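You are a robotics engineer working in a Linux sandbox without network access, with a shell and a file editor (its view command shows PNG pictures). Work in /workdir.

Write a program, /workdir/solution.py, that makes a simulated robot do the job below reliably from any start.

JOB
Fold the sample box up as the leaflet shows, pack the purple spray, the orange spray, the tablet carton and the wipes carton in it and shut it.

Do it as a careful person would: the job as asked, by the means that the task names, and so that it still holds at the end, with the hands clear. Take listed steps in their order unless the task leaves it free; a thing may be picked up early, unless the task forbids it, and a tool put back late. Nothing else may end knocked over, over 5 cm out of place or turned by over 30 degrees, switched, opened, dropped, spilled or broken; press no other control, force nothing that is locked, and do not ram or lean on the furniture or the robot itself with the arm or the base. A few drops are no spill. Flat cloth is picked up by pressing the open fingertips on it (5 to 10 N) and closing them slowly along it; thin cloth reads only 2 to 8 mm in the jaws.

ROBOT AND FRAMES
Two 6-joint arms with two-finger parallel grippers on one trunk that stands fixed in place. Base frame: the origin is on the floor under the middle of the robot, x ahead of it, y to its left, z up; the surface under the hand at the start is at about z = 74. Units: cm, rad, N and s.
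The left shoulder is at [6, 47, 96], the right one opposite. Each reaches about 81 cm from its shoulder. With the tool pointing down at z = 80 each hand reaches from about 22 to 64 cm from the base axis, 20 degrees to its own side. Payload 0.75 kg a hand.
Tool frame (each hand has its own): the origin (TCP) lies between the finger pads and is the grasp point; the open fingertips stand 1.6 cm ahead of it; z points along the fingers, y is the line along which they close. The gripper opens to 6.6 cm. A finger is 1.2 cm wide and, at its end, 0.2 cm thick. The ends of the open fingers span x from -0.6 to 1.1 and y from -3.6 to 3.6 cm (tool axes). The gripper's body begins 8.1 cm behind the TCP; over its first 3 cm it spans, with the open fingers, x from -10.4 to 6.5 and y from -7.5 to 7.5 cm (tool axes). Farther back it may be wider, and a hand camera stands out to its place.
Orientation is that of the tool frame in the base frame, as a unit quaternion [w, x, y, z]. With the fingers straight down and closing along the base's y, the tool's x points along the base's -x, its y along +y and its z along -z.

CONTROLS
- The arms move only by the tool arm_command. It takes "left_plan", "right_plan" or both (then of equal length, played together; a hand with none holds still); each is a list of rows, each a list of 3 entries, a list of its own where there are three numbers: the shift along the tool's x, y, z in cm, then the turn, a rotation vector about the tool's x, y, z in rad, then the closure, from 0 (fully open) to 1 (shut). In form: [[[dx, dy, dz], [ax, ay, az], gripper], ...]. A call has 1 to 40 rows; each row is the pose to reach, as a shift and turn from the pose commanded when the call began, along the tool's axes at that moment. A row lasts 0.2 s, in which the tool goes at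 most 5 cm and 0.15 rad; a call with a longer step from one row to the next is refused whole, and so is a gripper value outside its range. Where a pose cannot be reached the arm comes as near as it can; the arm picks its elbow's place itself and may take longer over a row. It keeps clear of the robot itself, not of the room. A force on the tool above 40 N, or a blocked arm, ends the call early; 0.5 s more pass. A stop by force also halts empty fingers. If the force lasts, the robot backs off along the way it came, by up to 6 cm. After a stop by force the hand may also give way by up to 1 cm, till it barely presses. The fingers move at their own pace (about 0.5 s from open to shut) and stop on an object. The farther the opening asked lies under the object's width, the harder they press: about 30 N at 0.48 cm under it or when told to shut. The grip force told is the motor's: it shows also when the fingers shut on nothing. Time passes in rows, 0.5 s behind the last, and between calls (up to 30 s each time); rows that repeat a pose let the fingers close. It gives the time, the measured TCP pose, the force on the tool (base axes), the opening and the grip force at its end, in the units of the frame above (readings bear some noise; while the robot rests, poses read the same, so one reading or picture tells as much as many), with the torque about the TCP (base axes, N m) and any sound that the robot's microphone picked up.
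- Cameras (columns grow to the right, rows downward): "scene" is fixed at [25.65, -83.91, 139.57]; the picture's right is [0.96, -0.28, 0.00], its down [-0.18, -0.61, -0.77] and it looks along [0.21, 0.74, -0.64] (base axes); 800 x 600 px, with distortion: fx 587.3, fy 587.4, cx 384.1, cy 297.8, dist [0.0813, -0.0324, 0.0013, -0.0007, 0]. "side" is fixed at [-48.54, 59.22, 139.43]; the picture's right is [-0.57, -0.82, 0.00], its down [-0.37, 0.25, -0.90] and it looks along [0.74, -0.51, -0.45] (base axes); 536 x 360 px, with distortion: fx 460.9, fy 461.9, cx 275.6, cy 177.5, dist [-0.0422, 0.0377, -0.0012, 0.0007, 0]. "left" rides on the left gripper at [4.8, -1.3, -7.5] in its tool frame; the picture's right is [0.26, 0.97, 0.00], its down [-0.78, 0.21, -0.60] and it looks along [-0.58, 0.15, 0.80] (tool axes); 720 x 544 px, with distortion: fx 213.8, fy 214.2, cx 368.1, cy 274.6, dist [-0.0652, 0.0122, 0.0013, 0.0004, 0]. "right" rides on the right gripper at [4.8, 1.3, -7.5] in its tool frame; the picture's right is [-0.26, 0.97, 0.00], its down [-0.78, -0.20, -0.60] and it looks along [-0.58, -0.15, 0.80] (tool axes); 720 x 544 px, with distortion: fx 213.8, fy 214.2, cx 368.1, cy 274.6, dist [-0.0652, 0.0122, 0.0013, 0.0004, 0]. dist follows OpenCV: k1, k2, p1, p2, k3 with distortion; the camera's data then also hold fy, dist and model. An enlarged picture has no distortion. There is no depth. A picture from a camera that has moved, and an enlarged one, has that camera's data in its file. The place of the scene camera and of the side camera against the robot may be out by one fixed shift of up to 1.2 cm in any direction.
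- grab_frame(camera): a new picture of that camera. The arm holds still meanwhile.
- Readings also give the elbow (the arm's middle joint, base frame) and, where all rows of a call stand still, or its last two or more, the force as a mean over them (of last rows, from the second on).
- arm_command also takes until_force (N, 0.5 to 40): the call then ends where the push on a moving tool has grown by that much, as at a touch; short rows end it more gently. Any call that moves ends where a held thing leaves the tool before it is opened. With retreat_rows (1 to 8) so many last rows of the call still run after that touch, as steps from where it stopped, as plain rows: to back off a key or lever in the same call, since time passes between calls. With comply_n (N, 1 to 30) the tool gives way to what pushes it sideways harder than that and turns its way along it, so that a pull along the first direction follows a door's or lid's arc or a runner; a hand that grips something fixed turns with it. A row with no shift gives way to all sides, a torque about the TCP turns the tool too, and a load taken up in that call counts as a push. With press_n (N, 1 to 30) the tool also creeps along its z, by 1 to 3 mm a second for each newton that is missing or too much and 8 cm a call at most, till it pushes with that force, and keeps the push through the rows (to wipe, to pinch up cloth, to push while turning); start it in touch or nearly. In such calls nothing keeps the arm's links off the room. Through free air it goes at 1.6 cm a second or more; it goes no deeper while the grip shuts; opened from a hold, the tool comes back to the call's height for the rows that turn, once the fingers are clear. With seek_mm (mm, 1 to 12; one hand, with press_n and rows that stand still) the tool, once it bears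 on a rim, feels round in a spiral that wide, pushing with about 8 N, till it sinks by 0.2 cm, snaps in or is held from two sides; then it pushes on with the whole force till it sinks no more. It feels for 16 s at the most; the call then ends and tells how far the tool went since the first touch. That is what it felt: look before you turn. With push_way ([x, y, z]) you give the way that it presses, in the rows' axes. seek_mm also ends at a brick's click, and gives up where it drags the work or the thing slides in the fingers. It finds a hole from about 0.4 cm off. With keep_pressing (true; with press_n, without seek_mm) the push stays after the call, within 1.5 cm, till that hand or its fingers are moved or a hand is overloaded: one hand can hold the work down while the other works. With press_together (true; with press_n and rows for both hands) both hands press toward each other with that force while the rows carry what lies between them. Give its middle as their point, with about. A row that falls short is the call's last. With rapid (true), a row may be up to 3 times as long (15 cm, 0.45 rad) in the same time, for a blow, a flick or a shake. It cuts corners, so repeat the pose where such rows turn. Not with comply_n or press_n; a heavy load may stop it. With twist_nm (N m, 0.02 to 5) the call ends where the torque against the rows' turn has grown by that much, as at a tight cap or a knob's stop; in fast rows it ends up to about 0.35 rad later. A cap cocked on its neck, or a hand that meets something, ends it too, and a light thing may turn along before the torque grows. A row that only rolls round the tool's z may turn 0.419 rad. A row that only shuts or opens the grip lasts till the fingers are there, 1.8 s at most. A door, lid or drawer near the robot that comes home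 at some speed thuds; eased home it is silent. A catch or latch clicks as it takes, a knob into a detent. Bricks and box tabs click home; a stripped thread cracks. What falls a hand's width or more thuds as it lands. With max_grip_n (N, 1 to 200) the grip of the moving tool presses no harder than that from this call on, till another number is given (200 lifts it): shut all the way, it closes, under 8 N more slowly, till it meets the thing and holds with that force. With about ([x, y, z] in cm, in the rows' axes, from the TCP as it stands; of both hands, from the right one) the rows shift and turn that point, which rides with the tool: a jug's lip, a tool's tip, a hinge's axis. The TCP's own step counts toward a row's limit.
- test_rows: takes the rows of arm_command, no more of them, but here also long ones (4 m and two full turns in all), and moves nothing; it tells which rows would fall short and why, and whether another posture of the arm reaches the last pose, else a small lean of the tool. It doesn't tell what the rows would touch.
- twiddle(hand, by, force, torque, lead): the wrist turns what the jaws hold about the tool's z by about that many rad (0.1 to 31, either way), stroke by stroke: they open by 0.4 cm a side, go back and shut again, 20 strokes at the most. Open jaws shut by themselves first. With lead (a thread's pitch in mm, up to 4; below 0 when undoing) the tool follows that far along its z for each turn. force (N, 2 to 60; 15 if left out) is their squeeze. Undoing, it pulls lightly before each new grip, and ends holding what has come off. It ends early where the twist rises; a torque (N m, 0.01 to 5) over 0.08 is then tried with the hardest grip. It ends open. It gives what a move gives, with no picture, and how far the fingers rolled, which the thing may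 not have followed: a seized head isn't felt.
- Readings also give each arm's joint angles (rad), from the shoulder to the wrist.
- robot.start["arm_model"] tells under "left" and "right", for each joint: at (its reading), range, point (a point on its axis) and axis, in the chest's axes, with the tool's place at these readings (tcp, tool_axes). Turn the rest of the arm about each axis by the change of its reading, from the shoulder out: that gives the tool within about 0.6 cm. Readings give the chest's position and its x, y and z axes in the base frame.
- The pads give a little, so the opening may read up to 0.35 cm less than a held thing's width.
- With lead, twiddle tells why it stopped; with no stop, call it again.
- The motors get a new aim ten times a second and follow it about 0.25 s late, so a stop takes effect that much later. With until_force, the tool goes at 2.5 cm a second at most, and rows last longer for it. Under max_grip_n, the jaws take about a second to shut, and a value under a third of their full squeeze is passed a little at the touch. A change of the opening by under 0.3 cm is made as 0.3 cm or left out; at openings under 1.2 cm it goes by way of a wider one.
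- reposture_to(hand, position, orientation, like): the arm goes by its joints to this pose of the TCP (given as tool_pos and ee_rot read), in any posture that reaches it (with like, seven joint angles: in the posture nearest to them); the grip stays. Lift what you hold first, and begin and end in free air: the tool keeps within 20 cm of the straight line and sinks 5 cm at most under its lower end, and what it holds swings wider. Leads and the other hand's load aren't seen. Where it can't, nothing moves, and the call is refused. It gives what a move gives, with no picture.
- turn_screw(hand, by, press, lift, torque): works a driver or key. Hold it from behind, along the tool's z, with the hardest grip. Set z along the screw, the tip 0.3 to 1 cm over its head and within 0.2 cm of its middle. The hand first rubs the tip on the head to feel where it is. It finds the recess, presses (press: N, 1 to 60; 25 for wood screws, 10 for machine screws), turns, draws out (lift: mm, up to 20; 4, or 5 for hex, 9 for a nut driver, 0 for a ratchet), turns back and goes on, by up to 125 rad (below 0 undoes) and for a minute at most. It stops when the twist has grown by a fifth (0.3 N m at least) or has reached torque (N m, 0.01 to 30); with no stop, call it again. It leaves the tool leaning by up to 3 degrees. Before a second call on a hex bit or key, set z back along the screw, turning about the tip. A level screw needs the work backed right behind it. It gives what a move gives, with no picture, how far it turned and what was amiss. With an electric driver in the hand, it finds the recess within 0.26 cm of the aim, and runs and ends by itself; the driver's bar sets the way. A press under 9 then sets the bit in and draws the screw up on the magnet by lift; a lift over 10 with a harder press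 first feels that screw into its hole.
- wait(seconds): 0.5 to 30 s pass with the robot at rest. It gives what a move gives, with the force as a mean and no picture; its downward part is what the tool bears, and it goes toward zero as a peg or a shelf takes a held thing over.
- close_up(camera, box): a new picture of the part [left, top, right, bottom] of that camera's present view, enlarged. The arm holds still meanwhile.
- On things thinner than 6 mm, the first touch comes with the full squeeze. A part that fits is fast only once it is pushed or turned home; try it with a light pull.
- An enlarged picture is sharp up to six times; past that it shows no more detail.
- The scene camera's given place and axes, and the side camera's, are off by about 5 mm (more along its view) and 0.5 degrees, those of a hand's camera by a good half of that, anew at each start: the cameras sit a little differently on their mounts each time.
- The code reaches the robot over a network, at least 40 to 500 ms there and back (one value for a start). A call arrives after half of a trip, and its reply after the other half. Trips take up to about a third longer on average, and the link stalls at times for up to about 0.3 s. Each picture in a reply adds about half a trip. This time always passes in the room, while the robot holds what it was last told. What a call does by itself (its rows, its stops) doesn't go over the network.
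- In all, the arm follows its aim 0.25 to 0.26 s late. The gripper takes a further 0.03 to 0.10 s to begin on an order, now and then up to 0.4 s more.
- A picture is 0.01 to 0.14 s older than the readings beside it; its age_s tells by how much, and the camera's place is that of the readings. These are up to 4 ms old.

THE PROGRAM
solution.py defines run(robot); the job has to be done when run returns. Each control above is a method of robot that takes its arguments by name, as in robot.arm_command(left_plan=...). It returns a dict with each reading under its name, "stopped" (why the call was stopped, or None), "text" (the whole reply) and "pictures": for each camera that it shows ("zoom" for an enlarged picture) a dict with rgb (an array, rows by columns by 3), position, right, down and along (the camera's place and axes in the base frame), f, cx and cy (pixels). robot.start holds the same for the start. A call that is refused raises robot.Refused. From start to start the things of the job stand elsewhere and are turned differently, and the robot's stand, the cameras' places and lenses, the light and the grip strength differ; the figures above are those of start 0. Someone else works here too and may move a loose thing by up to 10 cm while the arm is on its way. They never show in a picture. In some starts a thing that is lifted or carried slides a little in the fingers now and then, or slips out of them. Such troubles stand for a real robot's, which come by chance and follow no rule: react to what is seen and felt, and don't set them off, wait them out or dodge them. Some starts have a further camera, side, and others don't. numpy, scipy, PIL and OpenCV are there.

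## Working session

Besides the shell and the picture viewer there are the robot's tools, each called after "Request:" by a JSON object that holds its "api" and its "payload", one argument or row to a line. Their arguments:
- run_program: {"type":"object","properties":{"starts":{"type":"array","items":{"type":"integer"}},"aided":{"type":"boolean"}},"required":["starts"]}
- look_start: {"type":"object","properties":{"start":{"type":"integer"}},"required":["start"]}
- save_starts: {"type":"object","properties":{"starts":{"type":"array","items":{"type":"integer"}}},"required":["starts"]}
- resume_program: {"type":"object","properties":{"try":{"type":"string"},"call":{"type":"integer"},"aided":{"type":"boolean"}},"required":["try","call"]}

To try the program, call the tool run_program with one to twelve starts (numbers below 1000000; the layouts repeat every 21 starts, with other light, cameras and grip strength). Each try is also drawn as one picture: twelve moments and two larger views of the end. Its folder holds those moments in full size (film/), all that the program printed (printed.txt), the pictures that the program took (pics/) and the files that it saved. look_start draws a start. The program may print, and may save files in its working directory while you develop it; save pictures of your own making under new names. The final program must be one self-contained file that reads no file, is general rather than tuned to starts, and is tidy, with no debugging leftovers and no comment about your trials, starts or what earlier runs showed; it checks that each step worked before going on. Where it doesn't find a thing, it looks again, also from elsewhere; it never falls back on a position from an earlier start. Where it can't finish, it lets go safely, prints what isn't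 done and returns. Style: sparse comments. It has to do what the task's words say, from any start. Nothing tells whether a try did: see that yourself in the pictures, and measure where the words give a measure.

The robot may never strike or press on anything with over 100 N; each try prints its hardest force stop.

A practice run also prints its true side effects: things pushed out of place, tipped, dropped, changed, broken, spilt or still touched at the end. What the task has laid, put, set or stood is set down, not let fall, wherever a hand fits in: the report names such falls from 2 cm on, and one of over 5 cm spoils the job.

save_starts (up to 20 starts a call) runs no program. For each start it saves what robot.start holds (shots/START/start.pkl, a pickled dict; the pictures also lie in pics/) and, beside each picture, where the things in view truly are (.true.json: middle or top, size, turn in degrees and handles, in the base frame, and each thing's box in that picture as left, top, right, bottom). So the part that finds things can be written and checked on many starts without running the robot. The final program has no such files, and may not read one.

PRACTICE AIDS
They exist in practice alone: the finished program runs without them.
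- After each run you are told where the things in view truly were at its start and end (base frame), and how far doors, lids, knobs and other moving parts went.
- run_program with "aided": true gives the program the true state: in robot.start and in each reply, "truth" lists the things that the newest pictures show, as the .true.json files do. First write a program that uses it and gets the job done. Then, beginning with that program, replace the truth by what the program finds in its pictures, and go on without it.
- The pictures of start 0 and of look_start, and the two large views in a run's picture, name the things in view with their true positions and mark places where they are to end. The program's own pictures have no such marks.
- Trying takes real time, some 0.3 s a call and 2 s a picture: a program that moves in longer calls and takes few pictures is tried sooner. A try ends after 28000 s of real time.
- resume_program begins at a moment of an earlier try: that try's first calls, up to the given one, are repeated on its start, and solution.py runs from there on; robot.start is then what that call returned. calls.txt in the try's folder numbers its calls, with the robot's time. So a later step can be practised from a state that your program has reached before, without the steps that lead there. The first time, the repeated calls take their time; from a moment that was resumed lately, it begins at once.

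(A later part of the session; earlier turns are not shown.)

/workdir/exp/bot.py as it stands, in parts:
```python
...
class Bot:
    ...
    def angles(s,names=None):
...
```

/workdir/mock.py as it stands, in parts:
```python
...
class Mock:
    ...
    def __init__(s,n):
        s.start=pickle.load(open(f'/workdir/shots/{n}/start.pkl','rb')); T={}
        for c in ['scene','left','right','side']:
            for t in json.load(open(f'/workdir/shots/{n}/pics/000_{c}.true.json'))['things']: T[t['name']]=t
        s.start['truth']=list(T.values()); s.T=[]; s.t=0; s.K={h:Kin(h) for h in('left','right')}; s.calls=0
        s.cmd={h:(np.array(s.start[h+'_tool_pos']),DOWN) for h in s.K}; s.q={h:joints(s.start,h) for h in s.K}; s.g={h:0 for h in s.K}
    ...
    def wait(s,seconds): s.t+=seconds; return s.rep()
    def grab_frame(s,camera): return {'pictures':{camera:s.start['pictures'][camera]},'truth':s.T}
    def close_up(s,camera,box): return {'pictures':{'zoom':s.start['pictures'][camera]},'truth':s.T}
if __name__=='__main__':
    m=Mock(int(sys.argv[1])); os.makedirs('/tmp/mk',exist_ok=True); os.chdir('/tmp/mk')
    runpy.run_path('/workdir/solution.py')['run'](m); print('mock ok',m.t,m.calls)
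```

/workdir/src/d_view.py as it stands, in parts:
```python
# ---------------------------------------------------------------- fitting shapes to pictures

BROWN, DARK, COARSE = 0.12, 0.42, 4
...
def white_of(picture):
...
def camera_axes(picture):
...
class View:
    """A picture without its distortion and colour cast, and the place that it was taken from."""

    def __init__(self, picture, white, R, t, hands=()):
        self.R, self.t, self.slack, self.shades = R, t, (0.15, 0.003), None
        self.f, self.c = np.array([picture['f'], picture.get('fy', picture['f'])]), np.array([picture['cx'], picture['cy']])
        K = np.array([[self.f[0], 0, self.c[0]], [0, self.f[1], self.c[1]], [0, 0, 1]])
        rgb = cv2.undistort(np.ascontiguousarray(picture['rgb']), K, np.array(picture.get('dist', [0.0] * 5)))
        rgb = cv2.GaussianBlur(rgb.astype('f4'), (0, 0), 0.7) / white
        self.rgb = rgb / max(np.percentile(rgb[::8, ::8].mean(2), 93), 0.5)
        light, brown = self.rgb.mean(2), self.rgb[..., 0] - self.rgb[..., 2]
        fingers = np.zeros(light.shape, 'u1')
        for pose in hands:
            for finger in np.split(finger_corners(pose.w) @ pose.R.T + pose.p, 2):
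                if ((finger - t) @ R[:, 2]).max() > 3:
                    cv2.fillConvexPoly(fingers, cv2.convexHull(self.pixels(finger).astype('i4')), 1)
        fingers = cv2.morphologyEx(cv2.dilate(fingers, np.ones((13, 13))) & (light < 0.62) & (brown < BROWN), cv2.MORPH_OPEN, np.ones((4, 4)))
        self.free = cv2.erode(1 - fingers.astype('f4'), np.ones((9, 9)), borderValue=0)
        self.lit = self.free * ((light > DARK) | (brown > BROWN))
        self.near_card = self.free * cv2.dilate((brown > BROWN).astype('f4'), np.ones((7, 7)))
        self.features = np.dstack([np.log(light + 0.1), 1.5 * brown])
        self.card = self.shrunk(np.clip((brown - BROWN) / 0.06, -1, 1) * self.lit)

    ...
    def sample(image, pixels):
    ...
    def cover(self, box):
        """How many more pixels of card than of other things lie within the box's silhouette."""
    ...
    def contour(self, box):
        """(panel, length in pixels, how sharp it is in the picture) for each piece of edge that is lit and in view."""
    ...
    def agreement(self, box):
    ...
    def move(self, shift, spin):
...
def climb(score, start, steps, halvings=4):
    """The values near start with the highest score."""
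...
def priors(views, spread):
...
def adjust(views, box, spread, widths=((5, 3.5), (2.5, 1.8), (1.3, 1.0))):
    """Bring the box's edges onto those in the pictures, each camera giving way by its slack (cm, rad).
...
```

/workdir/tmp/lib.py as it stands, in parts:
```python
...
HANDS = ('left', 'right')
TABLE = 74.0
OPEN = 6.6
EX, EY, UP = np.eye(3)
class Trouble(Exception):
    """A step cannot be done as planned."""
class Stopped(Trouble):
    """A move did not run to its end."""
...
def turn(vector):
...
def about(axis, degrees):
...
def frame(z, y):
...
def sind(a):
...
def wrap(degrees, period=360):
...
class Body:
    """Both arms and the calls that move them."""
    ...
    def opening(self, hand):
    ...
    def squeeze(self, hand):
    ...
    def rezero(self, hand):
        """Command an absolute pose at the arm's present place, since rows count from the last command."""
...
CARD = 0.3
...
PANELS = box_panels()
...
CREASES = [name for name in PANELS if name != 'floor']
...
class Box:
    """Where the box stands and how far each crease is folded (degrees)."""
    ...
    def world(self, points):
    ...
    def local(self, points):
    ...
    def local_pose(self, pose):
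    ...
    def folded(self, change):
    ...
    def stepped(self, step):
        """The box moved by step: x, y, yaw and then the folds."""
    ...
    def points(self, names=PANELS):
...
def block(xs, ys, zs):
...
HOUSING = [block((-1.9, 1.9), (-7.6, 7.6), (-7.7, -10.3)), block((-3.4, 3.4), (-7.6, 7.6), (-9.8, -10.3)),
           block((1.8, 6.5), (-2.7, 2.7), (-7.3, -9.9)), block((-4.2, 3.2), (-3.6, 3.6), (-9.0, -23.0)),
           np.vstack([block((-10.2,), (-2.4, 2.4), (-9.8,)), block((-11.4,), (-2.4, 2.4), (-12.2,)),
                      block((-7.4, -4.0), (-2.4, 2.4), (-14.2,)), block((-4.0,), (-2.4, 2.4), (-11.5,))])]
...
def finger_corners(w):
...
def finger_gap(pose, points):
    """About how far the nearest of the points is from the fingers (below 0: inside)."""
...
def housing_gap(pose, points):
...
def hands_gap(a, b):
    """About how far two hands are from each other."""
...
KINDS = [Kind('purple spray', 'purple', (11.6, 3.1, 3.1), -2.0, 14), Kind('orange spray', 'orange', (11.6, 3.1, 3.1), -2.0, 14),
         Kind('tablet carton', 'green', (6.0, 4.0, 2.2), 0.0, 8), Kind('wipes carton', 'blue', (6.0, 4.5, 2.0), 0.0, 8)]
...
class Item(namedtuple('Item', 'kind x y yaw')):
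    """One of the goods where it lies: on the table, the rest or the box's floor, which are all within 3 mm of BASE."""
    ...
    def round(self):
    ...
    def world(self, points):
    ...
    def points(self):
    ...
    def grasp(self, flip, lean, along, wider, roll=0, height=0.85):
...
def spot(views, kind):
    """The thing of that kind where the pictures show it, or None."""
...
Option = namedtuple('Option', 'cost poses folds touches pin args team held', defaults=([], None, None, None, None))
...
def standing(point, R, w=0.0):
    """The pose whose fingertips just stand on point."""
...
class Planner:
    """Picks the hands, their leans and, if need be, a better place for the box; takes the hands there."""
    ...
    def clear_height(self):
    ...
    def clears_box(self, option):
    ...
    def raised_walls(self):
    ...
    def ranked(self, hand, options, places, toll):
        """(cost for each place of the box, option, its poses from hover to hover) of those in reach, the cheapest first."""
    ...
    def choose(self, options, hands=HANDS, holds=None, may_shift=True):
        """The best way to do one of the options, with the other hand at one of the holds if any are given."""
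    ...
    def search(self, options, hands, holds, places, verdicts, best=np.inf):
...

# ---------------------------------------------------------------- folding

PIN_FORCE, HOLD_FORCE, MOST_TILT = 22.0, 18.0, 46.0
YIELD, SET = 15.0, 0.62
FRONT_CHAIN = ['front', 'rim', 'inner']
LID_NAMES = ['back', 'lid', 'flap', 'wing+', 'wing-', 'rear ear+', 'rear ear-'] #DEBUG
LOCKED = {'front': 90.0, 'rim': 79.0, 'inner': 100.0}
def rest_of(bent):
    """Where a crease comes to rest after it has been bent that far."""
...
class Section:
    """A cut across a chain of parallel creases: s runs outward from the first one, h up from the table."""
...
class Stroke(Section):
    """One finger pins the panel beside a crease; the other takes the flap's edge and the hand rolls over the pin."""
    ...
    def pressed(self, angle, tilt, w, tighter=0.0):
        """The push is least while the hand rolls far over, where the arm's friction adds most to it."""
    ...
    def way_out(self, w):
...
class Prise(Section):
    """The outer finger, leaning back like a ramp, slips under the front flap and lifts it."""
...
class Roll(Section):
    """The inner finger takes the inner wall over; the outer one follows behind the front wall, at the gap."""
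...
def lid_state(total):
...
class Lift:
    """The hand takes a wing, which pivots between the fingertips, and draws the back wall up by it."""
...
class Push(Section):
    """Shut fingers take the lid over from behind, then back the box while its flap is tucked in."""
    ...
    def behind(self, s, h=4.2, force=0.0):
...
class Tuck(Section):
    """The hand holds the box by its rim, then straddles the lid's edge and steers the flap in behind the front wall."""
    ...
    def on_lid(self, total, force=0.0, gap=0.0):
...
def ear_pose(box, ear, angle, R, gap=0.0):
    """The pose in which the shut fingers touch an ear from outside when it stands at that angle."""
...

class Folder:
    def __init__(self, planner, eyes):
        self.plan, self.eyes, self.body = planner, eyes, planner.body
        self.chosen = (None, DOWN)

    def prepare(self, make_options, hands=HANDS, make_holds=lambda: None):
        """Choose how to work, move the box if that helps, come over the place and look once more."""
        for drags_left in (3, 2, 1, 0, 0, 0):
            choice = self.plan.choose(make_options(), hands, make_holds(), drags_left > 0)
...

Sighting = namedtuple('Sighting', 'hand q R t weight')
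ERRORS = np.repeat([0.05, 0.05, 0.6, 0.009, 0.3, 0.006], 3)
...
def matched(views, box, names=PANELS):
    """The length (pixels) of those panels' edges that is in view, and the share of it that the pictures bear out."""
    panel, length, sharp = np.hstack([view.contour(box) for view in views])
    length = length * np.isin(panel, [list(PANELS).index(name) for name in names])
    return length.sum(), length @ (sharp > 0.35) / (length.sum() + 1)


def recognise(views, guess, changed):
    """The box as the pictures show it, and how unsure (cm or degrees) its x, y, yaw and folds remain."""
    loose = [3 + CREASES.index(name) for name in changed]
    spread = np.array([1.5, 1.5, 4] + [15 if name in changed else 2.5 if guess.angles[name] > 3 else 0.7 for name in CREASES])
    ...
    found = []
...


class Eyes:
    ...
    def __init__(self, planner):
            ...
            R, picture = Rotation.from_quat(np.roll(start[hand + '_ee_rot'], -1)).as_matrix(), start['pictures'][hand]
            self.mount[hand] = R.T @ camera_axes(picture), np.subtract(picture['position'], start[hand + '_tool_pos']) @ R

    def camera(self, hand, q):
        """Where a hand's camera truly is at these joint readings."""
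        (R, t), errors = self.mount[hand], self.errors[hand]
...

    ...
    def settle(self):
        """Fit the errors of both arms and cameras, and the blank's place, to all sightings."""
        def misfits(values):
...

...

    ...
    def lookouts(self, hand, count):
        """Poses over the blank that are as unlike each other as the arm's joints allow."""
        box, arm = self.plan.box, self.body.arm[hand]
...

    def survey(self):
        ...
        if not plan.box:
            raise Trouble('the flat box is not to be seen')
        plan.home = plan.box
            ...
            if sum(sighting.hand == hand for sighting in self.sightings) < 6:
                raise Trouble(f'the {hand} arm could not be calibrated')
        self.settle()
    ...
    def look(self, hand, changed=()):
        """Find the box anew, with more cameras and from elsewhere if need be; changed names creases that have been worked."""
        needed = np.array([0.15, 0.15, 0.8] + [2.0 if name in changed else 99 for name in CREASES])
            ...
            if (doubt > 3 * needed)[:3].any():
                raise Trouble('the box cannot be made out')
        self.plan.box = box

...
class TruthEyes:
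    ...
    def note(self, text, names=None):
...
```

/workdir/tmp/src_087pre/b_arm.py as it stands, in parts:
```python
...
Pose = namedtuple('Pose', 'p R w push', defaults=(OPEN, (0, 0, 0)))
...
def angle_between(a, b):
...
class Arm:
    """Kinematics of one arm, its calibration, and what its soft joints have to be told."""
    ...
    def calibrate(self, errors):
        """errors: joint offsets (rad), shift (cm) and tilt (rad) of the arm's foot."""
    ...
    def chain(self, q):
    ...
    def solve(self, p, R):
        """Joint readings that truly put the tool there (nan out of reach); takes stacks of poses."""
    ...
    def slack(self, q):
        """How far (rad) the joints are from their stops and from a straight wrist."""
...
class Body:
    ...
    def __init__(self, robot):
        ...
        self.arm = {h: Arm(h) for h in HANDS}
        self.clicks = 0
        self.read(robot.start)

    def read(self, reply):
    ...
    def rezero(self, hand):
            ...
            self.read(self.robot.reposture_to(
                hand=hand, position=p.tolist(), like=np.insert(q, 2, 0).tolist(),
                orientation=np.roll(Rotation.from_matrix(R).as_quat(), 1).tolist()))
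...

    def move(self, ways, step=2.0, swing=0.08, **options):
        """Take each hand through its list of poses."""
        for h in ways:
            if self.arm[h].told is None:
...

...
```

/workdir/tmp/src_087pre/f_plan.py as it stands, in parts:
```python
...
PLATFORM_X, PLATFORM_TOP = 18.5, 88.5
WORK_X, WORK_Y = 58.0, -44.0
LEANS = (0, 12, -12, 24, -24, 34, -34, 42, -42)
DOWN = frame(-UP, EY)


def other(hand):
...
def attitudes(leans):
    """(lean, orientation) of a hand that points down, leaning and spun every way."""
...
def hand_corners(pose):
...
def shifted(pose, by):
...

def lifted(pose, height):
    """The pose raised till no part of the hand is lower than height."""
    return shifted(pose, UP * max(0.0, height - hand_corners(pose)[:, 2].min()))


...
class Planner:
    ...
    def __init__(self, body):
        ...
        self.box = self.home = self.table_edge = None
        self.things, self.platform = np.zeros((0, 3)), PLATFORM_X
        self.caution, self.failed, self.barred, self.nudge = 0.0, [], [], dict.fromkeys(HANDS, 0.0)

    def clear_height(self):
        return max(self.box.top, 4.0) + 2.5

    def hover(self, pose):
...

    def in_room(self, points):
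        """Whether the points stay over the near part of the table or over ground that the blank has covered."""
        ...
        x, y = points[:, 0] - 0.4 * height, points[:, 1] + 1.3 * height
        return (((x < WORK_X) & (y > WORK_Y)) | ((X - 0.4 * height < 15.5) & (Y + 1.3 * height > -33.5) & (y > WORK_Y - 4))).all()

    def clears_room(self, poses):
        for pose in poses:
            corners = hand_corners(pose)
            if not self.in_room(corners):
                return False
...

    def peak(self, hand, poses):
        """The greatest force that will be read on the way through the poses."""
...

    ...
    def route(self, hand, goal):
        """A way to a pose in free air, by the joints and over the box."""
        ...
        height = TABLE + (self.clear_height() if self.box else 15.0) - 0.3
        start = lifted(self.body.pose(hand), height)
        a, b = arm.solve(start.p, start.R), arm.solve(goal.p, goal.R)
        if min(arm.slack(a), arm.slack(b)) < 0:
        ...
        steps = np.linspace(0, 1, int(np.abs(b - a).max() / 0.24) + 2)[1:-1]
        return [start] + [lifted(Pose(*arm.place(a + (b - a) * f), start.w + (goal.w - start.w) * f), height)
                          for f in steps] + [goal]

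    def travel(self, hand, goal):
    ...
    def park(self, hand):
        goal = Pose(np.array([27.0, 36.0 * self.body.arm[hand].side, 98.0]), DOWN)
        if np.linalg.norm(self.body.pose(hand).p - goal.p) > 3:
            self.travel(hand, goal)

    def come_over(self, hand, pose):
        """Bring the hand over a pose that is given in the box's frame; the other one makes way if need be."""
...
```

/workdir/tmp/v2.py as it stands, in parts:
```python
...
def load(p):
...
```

```bash
cd /workdir; python3 - <<'E'
p='/workdir/src/d_view.py'; s=open(p).read()
s=s.replace("def __init__(self, picture, white, R, t, hands=()):","def __init__(self, picture, white, R, t, robot_parts=()):")
a=s.index("        fingers = np.zeros(light.shape, 'u1')"); b=s.index("        self.lit = ")
s=s[:a]+"""        robot = np.zeros(light.shape, 'u1')
        for part in robot_parts:
            if ((part - t) @ R[:, 2]).max() > 3:
                cv2.fillConvexPoly(robot, cv2.convexHull(self.pixels(part).astype('i4')), 1)
        robot = cv2.morphologyEx(cv2.dilate(robot, np.ones((13, 13))) & (light < 0.62) & (brown < BROWN), cv2.MORPH_OPEN, np.ones((4, 4)))
        self.free = cv2.erode(1 - robot.astype('f4'), np.ones((9, 9)), borderValue=0)
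"""+s[b:]
s=s.replace("& (light < 0.62) & (brown < BROWN), cv2","& (light < 0.62) & grey, cv2").replace("        robot = np.zeros(light.shape, 'u1')\n","        robot, grey = np.zeros(light.shape, 'u1'), np.ptp(self.rgb, axis=2) < BROWN\n")
open(p,'w').write(s)

p='/workdir/src/b_arm.py'; s=open(p).read()
s=s.replace("        self.clicks = 0\n","        self.clicks, self.load = 0, {}\n")
s=s.replace('''        """Take each hand through its list of poses."""
        for h in ways:''','''        """Take each hand through its list of poses; one with a load stays shut."""
        ways = {h: [pose._replace(w=0.0) for pose in way] if h in self.load else way for h, way in ways.items()}
        for h in ways:''')
open(p,'w').write(s)

p='/workdir/src/f_plan.py'; s=open(p).read()
s=s.replace('''def lifted(pose, height):
    """The pose raised till no part of the hand is lower than height."""
    return shifted(pose, UP * max(0.0, height - hand_corners(pose)[:, 2].min()))
''','''def lifted(pose, height, load=NOTHING):
    """The pose raised till no part of the hand is lower than height, nor its load much lower."""
    lowest = min(hand_corners(pose)[:, 2].min(), (load @ pose.R[2]).min(initial=99) + pose.p[2] + 0.9)
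    return shifted(pose, UP * max(0.0, height - lowest))


def hand_gap(pose, points):
    return min(housing_gap(pose, points), finger_gap(pose, points))
''')
s=s.replace("DOWN = frame(-UP, EY)\n","DOWN = frame(-UP, EY)\nNOTHING = np.zeros((0, 3))\n")
s=s.replace("self.things, self.platform = np.zeros((0, 3)), PLATFORM_X","self.goods, self.packed, self.things, self.platform = {}, {}, NOTHING, PLATFORM_X")
s=s.replace("        return max(self.box.top, 4.0) + 2.5","        return 7.8 if self.body.load else max(self.box.top, 4.0) + 2.5")
s=s.replace("def in_room(self, points):","def in_room(self, points, far=WORK_X):").replace("((x < WORK_X) & (y > WORK_Y))","((x < far) & (y > WORK_Y))")
a=s.index("    def clears_room"); b=s.index("    def peak")
s=s[:a]+'''    def clears_room(self, poses):
        return all(self.in_room(hand_corners(pose)) and hand_gap(pose, self.things) > 0.5 for pose in poses)

'''+s[b:]
s=s.replace("""        start = lifted(self.body.pose(hand), height)
""","""        load = self.body.load.get(hand, NOTHING)
        start = lifted(self.body.pose(hand), height, load)
""").replace("start.w + (goal.w - start.w) * f), height)\n","start.w + (goal.w - start.w) * f), height, load)\n")
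s=s.replace("""        goal = Pose(np.array([27.0, 36.0 * self.body.arm[hand].side, 98.0]), DOWN)
""","""        \"\"\"Take the hand aside, with its camera on the work.\"\"\"
        side = self.body.arm[hand].side
        goal = Pose(np.array([26.0, 36.0 * side, 97.0]), about(EY, -16) @ about(EX, -42 * side) @ DOWN)
""")
open(p,'w').write(s)
E
cat > src/h_eyes.py <<'E'
# ---------------------------------------------------------------- looking

Sighting = namedtuple('Sighting', 'hand q R t weight')
ERRORS = np.repeat([0.05, 0.05, 0.6, 0.009, 0.3, 0.006], 3)
FLAT = np.full(len(CREASES), 0.01)
LINK = block((-4.5, 4.5), (-4.5, 4.5), (-4.5, 4.5))


def matched(views, box, names=PANELS):
    """The length (pixels) of those panels' edges that is in view, and the share of it that the pictures bear out."""
    panel, length, sharp = np.hstack([view.contour(box) for view in views])
    length = length * np.isin(panel, [list(PANELS).index(name) for name in names])
    return length.sum(), length @ (sharp > 0.35) / (length.sum() + 1)


def recognise(views, guess, changed):
    """The box as the pictures show it, and how unsure (cm or degrees) its x, y, yaw and folds remain."""
    loose = [3 + CREASES.index(name) for name in changed]
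    spread = np.array([1.5, 1.5, 4] + [15 if name in changed else 2.5 if abs(guess.angles[name]) > 3 else 0.7 for name in CREASES])
    steps = np.diag([2.0, 2.0, 6.0] + [12.0] * len(CREASES))[[0, 1, 2] + loose]
    step = climb(lambda step: sum(view.cover(guess.stepped(step)) for view in views) - 120 * np.abs(step / spread).sum(),
                 0 * spread, steps, 3)[0]
    found = []
    for box in [guess] + [guess.stepped(step)] * bool(step.any()):
        tried = [copy.copy(view) for view in views]
        box = adjust(tried, box, spread)[0]
        for name in changed:
            box = max((box.folded({name: angle}) for angle in [box.angles[name], *range(-45 * ('ear' in name), 125, 3)]),
                      key=lambda box: sum(view.agreement(box) for view in tried) - 0.5 * abs(box.angles[name] - guess.angles[name]))
        box, known = adjust(tried, box, spread, ((2.5, 1.8), (1.3, 1.0)))
        found.append((sum(view.agreement(box) for view in tried), box, known, tried))
    _, box, known, views = max(found, key=lambda entry: entry[0])
    doubt = np.sqrt(np.diag(np.linalg.inv(known + np.diag(priors(views, spread)))))[:len(spread)]
    if matched(views, box)[1] < 0.7:
        doubt[:3] = spread[:3]
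    for name, index in zip(changed, loose):
        length, share = matched(views, box, [name])
        if length < 40 or share < 0.55:
            doubt[index] = spread[index]
    return box, doubt


def register(view, blank):
    """Move a camera to where its picture of the flat blank puts it; returns what the picture tells, if it is a good one."""
    scale = np.repeat([1, 0.6 / np.linalg.norm(view.t - blank.origin)], 3)

    def score(change):
        moved = copy.copy(view)
        moved.move(*np.split(change * scale, 2))
        return moved.cover(blank) - 60 * change @ change

    view.move(*np.split(climb(score, np.zeros(6), np.eye(6), 2)[0] * scale, 2))
    view.slack = (1.0, scale[3])
    for _ in range(3):
        known = adjust([view], blank, np.r_[1e-3, 1e-3, 1e-3, FLAT])[1][-6:, -6:]
    length, share = matched([view], blank)
    note(f'   register {length:.0f} {share:.2f}') #DEBUG
    return known if length > 400 and share > 0.85 else None


class Eyes:
    """Calibrates the arms and cameras on the flat blank, then keeps track of the box and the goods."""

    def __init__(self, planner):
        self.plan, self.body, self.robot = planner, planner.body, planner.body.robot
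        start = self.robot.start
        self.lens = start['pictures']
        self.white = {camera: white_of(picture) for camera, picture in self.lens.items()}
        self.fixed = {camera: (camera_axes(picture), np.array(picture['position'], float))
                      for camera, picture in self.lens.items() if camera not in HANDS}
        self.errors, self.mount, self.sightings, self.rest = {hand: 0 * ERRORS for hand in HANDS}, {}, [], {}
        for hand in HANDS:
            R, picture = Rotation.from_quat(np.roll(start[hand + '_ee_rot'], -1)).as_matrix(), self.lens[hand]
            self.mount[hand] = R.T @ camera_axes(picture), np.subtract(picture['position'], start[hand + '_tool_pos']) @ R

    def camera(self, hand, q):
        """Where a hand's camera truly is at these joint readings."""
        (R, t), errors = self.mount[hand], self.errors[hand]
        place, axes = self.body.arm[hand].place(q)
        return axes @ turn(errors[15:]) @ R, place + axes @ (t + errors[12:15])

    def robot_parts(self, camera):
        parts = []
        for hand, arm in self.body.arm.items():
            pose, joints = self.body.pose(hand), arm.chain(arm.q)[3]
            parts += [part @ pose.R.T + pose.p for part in np.split(finger_corners(pose.w), 2) + HOUSING * (hand != camera)]
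            parts += [np.vstack([joints[k] + LINK, joints[k + 1] + LINK]) for k in (1, 2) if hand != camera]
        return parts

    def view(self, camera, picture=None):
        picture = picture or self.robot.grab_frame(camera=camera)['pictures'][camera]
        if camera not in HANDS:
            return View(picture, self.white[camera], *self.fixed[camera], self.robot_parts(camera))
        arm, tool = self.body.arm[camera], camera_axes(picture) @ self.mount[camera][0].T
        q = Arm(camera).solve(picture['position'] - tool @ self.mount[camera][1], tool)
        if np.abs(q - arm.q).max() < 0.1:
            arm.q = q
        return View(picture, self.white[camera], *self.camera(camera, arm.q), self.robot_parts(camera))

    def close_view(self, camera):
        """An enlarged view of the box."""
        lens, (R, t) = self.lens[camera], self.fixed.get(camera) or self.camera(camera, self.body.arm[camera].q)
        v = (self.plan.box.world(self.plan.box.points()) - t) @ R
        pixels = v[:, :2] / np.maximum(v[:, 2:], 1) * lens['f'] + [lens['cx'], lens['cy']]
        margin = 5 * lens['f'] / np.linalg.norm(v, axis=1).mean()
        low, high = np.clip([pixels.min(0) - margin, pixels.max(0) + margin], 0, lens['rgb'].shape[1::-1]).astype(int)
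        if (high - low).min() < 40 or (high - low).max() > 450:
            return self.view(camera)
        return self.view(camera, self.robot.close_up(camera=camera, box=low.tolist() + high.tolist())['pictures']['zoom'])

    @staticmethod
    def find_blank(views):
        def score(place):
            return sum(view.cover(Box(*place)) * (np.linalg.norm(view.t - [40, 0, TABLE]) / view.f[0]) ** 2 for view in views)

        seeds = sorted(itertools.product((34, 44, 54), (-24, -12, 0, 12), range(-180, 180, 30)), key=score)[-4:]
        place = max((climb(score, seed, np.diag([4, 4, 12])) for seed in seeds), key=lambda found: found[1])[0]
        for view in views:
            view.slack = (0.8, 0.01)
        box = adjust(views, Box(*place), np.r_[2, 2, 5, FLAT])[0]
        length, share = matched(views, box)
        return box if length > 350 and share > 0.7 else None

    def sight(self, hand):
        """Note where a picture of the flat blank puts the hand's camera, and now and then calibrate anew."""
        box, view = self.plan.box, self.view(hand)
        known = register(view, box)
        if known is not None:
            unsure = np.linalg.inv(known + np.diag(np.repeat([0.01, 10], 3))) + np.diag(np.repeat([0.02, 0.0006], 3) ** 2)
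            self.sightings.append(Sighting(hand, self.body.arm[hand].q, box.R.T @ view.R, box.local(view.t),
                                           np.linalg.cholesky(np.linalg.inv(unsure)).T))
            if self.sighted(hand) in (1, 3, 6):
                self.settle()
        return view

    def sighted(self, hand):
        return sum(sighting.hand == hand for sighting in self.sightings)

    def settle(self):
        """Fit the errors of both arms and cameras, and the blank's place, to all sightings."""
        def misfits(values):
            box, found = self.plan.home.stepped(values[:3] * self.anchor), [values]
            for hand, errors in zip(HANDS, values[3:].reshape(2, -1) * ERRORS):
                self.errors[hand] = errors
                self.body.arm[hand].calibrate(errors)
            for hand, q, R, t, weight in self.sightings:
                axes, place = self.camera(hand, q)
                found.append(weight @ np.r_[place - box.world(t), cv2.Rodrigues(axes @ (box.R @ R).T)[0][:, 0]])
            self.plan.box = box
            return np.concatenate(found)

        start = np.concatenate([np.zeros(3)] + [self.errors[hand] / ERRORS for hand in HANDS])
        self.misfit = misfits(least_squares(misfits, start, loss='soft_l1', f_scale=2.0, max_nfev=8).x)

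    anchor = 1.5

    def lookouts(self, hand, count):
        """Poses over the blank that are as unlike each other as the arm's joints allow."""
        box, arm = self.plan.box, self.body.arm[hand]
        poses = [lifted(Pose(box.world((x, y, 0)) - R[:, 2] * 14, R), TABLE + 11)
                 for x, y in itertools.product((-9, 9), (12, -3, -20)) for _, R in attitudes((0, 20, 38))]
        joints = arm.solve(np.array([pose.p for pose in poses]), np.array([pose.R for pose in poses]))
        fit = [k for k in np.flatnonzero((arm.slack(joints) > 0.2) & (np.abs(joints[:, 5]) < 2.4))
               if hand_corners(poses[k])[:, 0].min() > 15 and poses[k].p[0] > PLATFORM_X + 5 and self.plan.clears_room([poses[k]])]
        marks, chosen = joints * [3, 3, 3, 1.3, 2, 0.8], []
        while len(chosen) < min(count, len(fit)):
            chosen.append(max(fit, key=lambda k: np.linalg.norm(marks[k] - marks[chosen], axis=1).min(initial=99)))
        while chosen:
            nearest = min(chosen, key=lambda k: np.abs(joints[k] - arm.q).max())
            chosen.remove(nearest)
            yield poses[nearest]

    def visit(self, hand, pose):
        try:
            self.plan.travel(hand, pose)
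        except Trouble as why:
            print(why)
            return False
        return True

    def survey(self):
        """Find the blank, calibrate the arms and the cameras on it and find the table's edge."""
        plan, views = self.plan, []
        plan.box = self.find_blank([self.view(camera, self.lens[camera]) for camera in self.fixed])
        if not plan.box:
            for hand in HANDS:
                plan.park(hand)
            plan.box = self.find_blank([self.view(camera) for camera in self.lens])
        if not plan.box:
            raise Trouble('the flat box is not to be seen')
        plan.home = plan.box
        self.debug('home') #DEBUG
        for hand in HANDS:
            self.sight(hand)
            plan.park(hand)
            self.sight(hand)
        for hand in HANDS:
            views += [self.sight(hand) for pose in self.lookouts(hand, 11) if self.visit(hand, pose)]
            if self.sighted(hand) < 6:
                raise Trouble(f'the {hand} arm could not be calibrated')
            plan.park(hand)
        self.settle()
        plan.home = plan.box
        for camera in list(self.fixed):
            view = self.close_view(camera)
            self.fixed[camera] = view.R, view.t
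            if register(view, plan.box) is None:
                del self.fixed[camera]
            else:
                self.fixed[camera] = view.R, view.t
        xs = np.arange(16, 40, 0.5)
        ground = np.stack(np.meshgrid(xs, np.arange(-42, 26), [TABLE]), -1)[:, :, 0]
        bare = sum(view.sample(view.lit * (view.rgb.mean(2) > 0.62) * (view.rgb[..., 0] - view.rgb[..., 2] < BROWN), view.pixels(ground))
                   for view in views)
        plan.table_edge = xs[np.argmax((bare > 1.5).mean(0) > 0.2)]

    def look(self, hand, changed=()):
        """Find the box anew, with more cameras and from elsewhere if need be; changed names creases that have been worked."""
        needed = np.array([0.15, 0.15, 0.8] + [2.0 if name in changed else 99 for name in CREASES])
        views = []
        for view in self.views(hand):
            views.append(view)
            if changed and len(views) < 2:
                continue
            box, doubt = recognise(views, self.plan.box, changed)
            if (doubt < needed * (1 + 2 * (len(views) > len(self.fixed) + 1))).all():
                break
        else:
            if (doubt > 3 * needed)[:3].any():
                raise Trouble('the box cannot be made out')
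        self.plan.box = box

    def views(self, hand):
        view = self.view(hand)
        view.slack = (0.06, 0.002)
        yield view
        for camera in [*self.fixed, other(hand)]:
            yield self.close_view(camera)
        yield from self.views_from_above(hand, [self.plan.box.world((0, y, 0)) for y in (2, -10)])

    def views_from_above(self, hand, targets):
        """A view of each target, each time with the hand turned another way."""
        plan, arm, taken = self.plan, self.body.arm[hand], []
        for target in targets:
            poses = [lifted(Pose(target - R[:, 2] * 20, R), TABLE + max(plan.box.top, 12) + 4) for _, R in attitudes((0, 25, 40))]
            joints = arm.solve(np.array([pose.p for pose in poses]), np.array([pose.R for pose in poses]))
            fit = [k for k in np.flatnonzero(arm.slack(joints) > 0.15) if plan.clears_room([poses[k]])
                   and all(angle_between(poses[k], pose) > 1.0 for pose in taken)]
            if fit:
                taken.append(poses[min(fit, key=lambda k: np.abs(joints[k] - arm.q).max() + 2 * poses[k].R[2, 2])])
                plan.make_way(hand, taken[-1])
                if self.visit(hand, taken[-1]):
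                    yield self.view(hand)

    def note_goods(self, views):
        """Bring the goods that are not yet packed up to date, as far as these views show them."""
        plan = self.plan
        for kind in KINDS:
            item = None if kind in plan.packed else spot(views, kind)
            if item:
                plan.goods[kind] = item
                self.rest.setdefault(kind, item.ground() if item.round else NOTHING)
        plan.things = np.vstack([NOTHING, *self.rest.values(), *(item.ground() for item in plan.goods.values())])

    def watch_goods(self):
        self.note_goods([self.view(camera) for camera in [*list(self.fixed)[:1], HANDS[0]]])

    def locate(self, kind, hand):
        """Where that thing is now; it is looked for with every camera, and then from above."""
        views = itertools.chain((self.view(camera) for camera in (hand, *self.fixed, other(hand))),
                                self.views_from_above(HANDS[0], [self.plan.box.origin] + [
                                    np.array([x, y, TABLE]) for x, y in ((36, 20), (54, 22), (66, 20), (52, 2), (34, 4))]))
        item = next(filter(None, (spot([view], kind) for view in views)), None)
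        if not item:
            raise Trouble(f'the {kind.name} is not to be seen')
        return item


E
python3 - <<'E'
p='/workdir/src/f_plan.py'; s=open(p).read()
a=s.index("    def come_over")
s=s[:a]+'''    def make_way(self, hand, goal):
        there = self.body.pose(other(hand))
        if min(hands_gap(a, there) for a in self.route(hand, goal)) < 2.0:
            self.park(other(hand))

    def come_over(self, hand, pose):
        """Bring the hand over a pose that is given in the box's frame; the other one makes way if need be."""
        goal = self.box.poses([self.hover(pose)])[0]
        self.make_way(hand, goal)
        self.travel(hand, goal)


'''
open(p,'w').write(s)
p='/workdir/src/h_eyes.py'; s=open(p).read()
s=s.replace("""            self.fixed[camera] = view.R, view.t
            if register""","""            if register""")
open(p,'w').write(s)
E
```

```text
(no output)
```

```bash
cd /workdir; python3 - <<'E'
s=open('src/g_fold.py').read()
a=s.index("class Folder:")
s=s[:a].replace("# ---------------------------------------------------------------- folding","# ---------------------------------------------------------------- the moves that fold card")
s='\n'.join(l for l in s.split('\n') if not l.startswith('LID_NAMES'))
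open('src/g_moves.py','w').write(s)
E
rm src/g_fold.py
cat > src/i_work.py <<'E'
# ---------------------------------------------------------------- working on the box

class Worker:
    """What folding and packing have in common: getting ready, pressing, moving the box and getting over a failed move."""

    def __init__(self, eyes):
        self.eyes, self.plan, self.body = eyes, eyes.plan, eyes.body
        self.chosen, self.worked = (HANDS[1], DOWN), []

    def see(self, hand, expected=()):
        """Look what has become of the creases that have been worked."""
        self.plan.box = self.plan.box.folded(dict(expected))
        self.eyes.look(hand, self.worked)
        self.worked = []

    def prepare(self, make_options, hands=HANDS, make_holds=lambda: None, drags=3):
        """Choose how to work, move the box if that helps, come over the place and look once more."""
        self.eyes.watch_goods()
        self.plan.barred = []
        for drags_left in range(drags, -3, -1):
            choice = self.plan.choose(make_options(), hands, make_holds(), drags_left > 0)
            if choice.place is not self.plan.box:
                self.drag(choice.place)
                continue
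            before, self.chosen = self.plan.box, (choice.hand, choice.option.poses[0].R)
            if choice.hold:
                self.plan.come_over(other(choice.hand), choice.hold.poses[0])
            else:
                self.plan.park(other(choice.hand))
            self.plan.come_over(choice.hand, choice.option.poses[0])
            self.see(choice.hand)
            if np.linalg.norm(self.plan.box.origin - before.origin) < 1.0:
                self.plan.come_over(choice.hand, choice.option.poses[0])
                if choice.hold:
                    self.plan.come_over(other(choice.hand), choice.hold.poses[0])
                return choice
        raise Trouble('the box does not stay where it is put')

    def attempt(self, action, *args):
        """Do a step; if it goes wrong, get both hands clear and look again."""
        try:
            return action(*args)
        except Trouble as why:
            print(why)
            self.plan.platform += 1.5 * ("robot's body" in str(why))
            self.plan.caution = min(self.plan.caution + 0.7 * ('passed its limit' in str(why)), 4.0)
            self.plan.failed.append(self.chosen)
            for hand in (self.chosen[0], other(self.chosen[0])):
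                self.get_clear(hand)
            self.see(self.chosen[0])

    def until(self, done, action, tries):
        self.plan.failed = []
        for _ in range(tries):
            if done():
                return True
            self.attempt(action)
        return done()

    def get_clear(self, hand):
        """Go back along the way that the hand has come, then up."""
        arm = self.body.arm[hand]
        trail = arm.trail
        for _ in range(4):
            self.body.rezero(hand)
            here = self.body.pose(hand)
            apart = [np.linalg.norm(a.p - here.p) + 10 * angle_between(a, here) for a in trail]
            trail = trail[:np.argmin(apart)] if trail else []
            back = [here] + [a._replace(w=max(a.w, here.w), push=np.multiply(a.push, 0.5)) for a in trail[::-2]]
            try:
                return self.body.move({hand: back + [lifted(back[-1], TABLE + self.plan.clear_height())]})
            except Trouble as why:
                print(why)
            finally:
                arm.trail = []

    def come_down(self, hand, pose, stop=0.8):
        self.body.arm[hand].trail = []
        self.plan.go(hand, [self.plan.hover(pose), shifted(pose, UP * (stop + 1.5)), shifted(pose, UP * stop)], 3.0)

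    def feel(self, hand, way):
        """Go that way and feel for what is under its end; the hand's next poses are shifted to suit."""
        self.plan.go(hand, [shifted(pose, 0) for pose in way] + [way[-1]._replace(push=-UP * 7)], step=0.5)
        miss = self.body.pose(hand).p[2] - self.body.arm[hand].want.p[2]
        note(f'   miss {hand} {miss:.2f}') #DEBUG
        if miss > 0.75:
            raise Stopped(f'the {hand} hand has come down on something')
        self.plan.nudge[hand] = np.clip(miss, -0.45, 0.45)

    def press(self, hand, pose, force, wide=None):
        """Press on the card under a pose; the hand may come down more widely open."""
        self.come_down(hand, wide or pose, 0.5 if wide else 0.8)
        self.feel(hand, [shifted(pose, UP * 0.3)] * 2 * bool(wide) + [pose])
        self.plan.go(hand, [pose._replace(push=-UP * force)], step=0.5)

    def hold_down(self, choice, force=HOLD_FORCE):
        self.press(other(choice.hand), choice.hold.poses[0], force)

    def let_up(self, hand):
        pose = self.body.arm[hand].want
        self.body.arm[hand].trail = []
        self.body.move({hand: [shifted(pose, UP * 0.6), lifted(pose, TABLE + self.plan.clear_height())]}, 3.0)
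        self.body.arm[hand].trail = []

    def drag(self, place):
        """Move the box by a raised wall or, as long as there is none, by pressing on its floor."""
        box, walls = self.plan.box, self.plan.raised_walls()
        grips = wall_grips(walls, 0) if walls else [
            Option((lean / 30) ** 2, [standing(UP * CARD, about(UP, spin) @ about(EY, lean) @ DOWN, 5.0)._replace(push=-UP * 9)], [{}])
            for spin, lean in itertools.product(range(0, 360, 45), LEANS)]
        options = [grip._replace(poses=[grip.poses[0], box.local_pose(place.poses(grip.poses)[0])]) for grip in grips]
        choice = self.plan.search(options, HANDS, None, [box], {})[1]
        if not choice:
            return self.plan.barred.append(place)
        hand, option, *_ = choice
        start, self.chosen = option.poses[0], (hand, option.poses[0].R)
        self.plan.park(other(hand))
        self.plan.come_over(hand, start)
        self.see(hand)
        self.plan.come_over(hand, start)
        end = self.plan.box.local_pose(place.poses([start])[0])
        if walls:
            self.worked = ['side' + option.team] * (self.plan.box.angles['front'] < 80)
            self.come_down(hand, start)
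            self.plan.go(hand, [start] + [start._replace(w=0.0)] * 2 + [end._replace(w=0.0)] * 2 + [end] * 2, 1.5, max_grip_n=200)
        else:
            self.press(hand, start, 9)
            self.plan.go(hand, [end], step=1.0)
        self.plan.box = Box(place.x, place.y, place.yaw, self.plan.box.angles)
        self.let_up(hand)
        self.see(hand)
        note(f' drag {hand} to ({place.x:.1f},{place.y:.1f},{place.yaw:.0f})', ['side+', 'side-']) #DEBUG


E
cat >> src/g_moves.py <<'E'
def floor_holds(spots, folds=({},)):
    """Ways to press on the box's floor with shut fingers."""
    return [Option((lean / 40) ** 2 + 0.2 * rank, [standing(np.array([*spot, CARD]), R)._replace(push=-UP * HOLD_FORCE)]
                   * len(folds), folds, pin=np.array([*spot, 0.0]))
            for rank, spot in enumerate(spots) for lean, R in attitudes((0, 18, 32, 44))]


def wall_grips(marks, tilt):
    """Ways to take a side wall between the fingers."""
    found = []
    for mark, along, lean, side in itertools.product(marks, (0, -3, 3), LEANS, (1, -1)):
        cut = Section(['side' + mark], along, lean, side)
        R = about(cut.axis, tilt) @ about(cut.out, lean) @ frame(-UP, cut.out * side)
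        pose = standing(cut.foot - cut.out * 2 * sind(tilt) + UP * 2.0, R)._replace(w=5.0)
        found.append(Option((lean / 30) ** 2, [pose, shifted(pose, UP * 3)], [{}], cut.chain, team=mark))
    return found


E
cat > src/j_fold.py <<'E'
# ---------------------------------------------------------------- folding

SIDES, FORE_EARS, REAR_EARS, WINGS = [[name + '+', name + '-'] for name in ('side', 'fore ear', 'rear ear', 'wing')]


class Folder(Worker):
    def angle(self, *names):
        return sum(self.plan.box.angles[name] for name in names)

    def stroke(self, name, spots, goal):
        """Roll a flap toward the angle goal, as far as one stroke goes."""
        def options():
            strokes = [Stroke(self.plan.box, [name], goal, along) for along in spots]
            return [stroke.option(0.1 * rank + (lean / (12 if stroke.flat else 30)) ** 2, lean, side)
                    for rank, stroke in enumerate(strokes) for lean in LEANS for side in (1, -1)]

        hand, option, *_ = self.prepare(options)
        stroke, go = Stroke(self.plan.box, [name], goal, *option.args), self.plan.go
        peak = self.plan.peak(hand, self.plan.box.poses([stroke.pressed(*key) for key in stroke.course]))
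        stroke.extra = np.clip(33 - self.plan.caution - peak, -5, 6)
        wide = stroke.pose(stroke.LEVEL, OPEN)
        near = wide if stroke.flat else stroke.pose(stroke.LEVEL, stroke.course[0][2] + 0.2)
        ears = [ear for ear in CREASES if PANELS[ear].parent == name and stroke.bent > 135]
        self.worked = [name] + ears
        note(f'stroke {hand} {name} {option.args} plan {stroke.bent:.0f} peak {peak:.0f}') #DEBUG
        self.press(hand, near, PIN_FORCE + stroke.extra, None if stroke.flat else wide)
        # as the jaws close about their middle, the pin takes the card along
        stroke.foot = stroke.foot + stroke.out * (near.w - stroke.course[0][2]) / 2
        if stroke.flat:
            biting = [(0, stroke.LEVEL + more, stroke.course[0][2]) for more in (0, 0, 0, 0.5, 1.0, 1.6, 2.4)]
            grip = 46 / stroke.lengths[0] + min(len(self.plan.failed), 4)
            go(hand, [stroke.pressed(*key)._replace(w=4.6) for key in biting + stroke.course[2:]], max_grip_n=grip)
        else:
            early = [stroke.pressed(*key, 0.6) for key in stroke.course if key[0] - key[1] < 70]
            late = [stroke.pressed(*key, 0.2) for key in stroke.course[len(early):]]
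            for poses, grip in ((early[:1] * 3 + early, 5.5), (late, 28)):
                if poses:
                    go(hand, poses, max_grip_n=grip)
        note(f'  op {self.body.opening(hand)}({stroke.course[-1][2]:.2f}) {self.body.squeeze(hand):.0f}N', [name]) #DEBUG
        self.body.arm[hand].want = self.body.arm[hand].want._replace(w=self.body.opening(hand))
        go(hand, stroke.way_out(self.body.opening(hand)), max_grip_n=200)
        self.let_up(hand)
        self.see(hand, {name: max(rest_of(stroke.bent), stroke.start)})
        if self.angle(name) < min(stroke.start + 3, 7):
            self.plan.failed.append(self.chosen)
        return stroke.bent

    def crease(self, name, low, high, bend, most):
        """Bend a crease again and again, but no farther than most, till it rests between low and high degrees."""
        wanted, self.plan.failed, utmost = (low + high) / 2, [], 0
        goal = min(wanted / SET + YIELD, most - 6)
        for _ in range(12):
            if self.angle(name) >= low or utmost == 2:
                break
            if (self.attempt(bend, goal) or 0) > goal - 3:
                utmost += goal == most
                goal = min(goal + (wanted - self.angle(name)) / SET, most)
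        if self.angle(name) < low - 15:
            raise Trouble(f'the {name} does not stay up')

    def raise_flap(self, name, spots, low, high):
        self.crease(name, low, high, lambda goal: self.stroke(name, spots, goal), 171)

    def sweep_ear(self, ear, goal):
        """One hand holds the floor down; the other's shut fingers take the ear round."""
        def sweep(R, count):
            box = self.plan.box
            angles = np.linspace(box.angles[ear], goal, count)
            return [ear_pose(box, ear, angles[0], R, 0.9)] + [ear_pose(box, ear, a, R) for a in angles[1:]], angles

        def options():
            found = []
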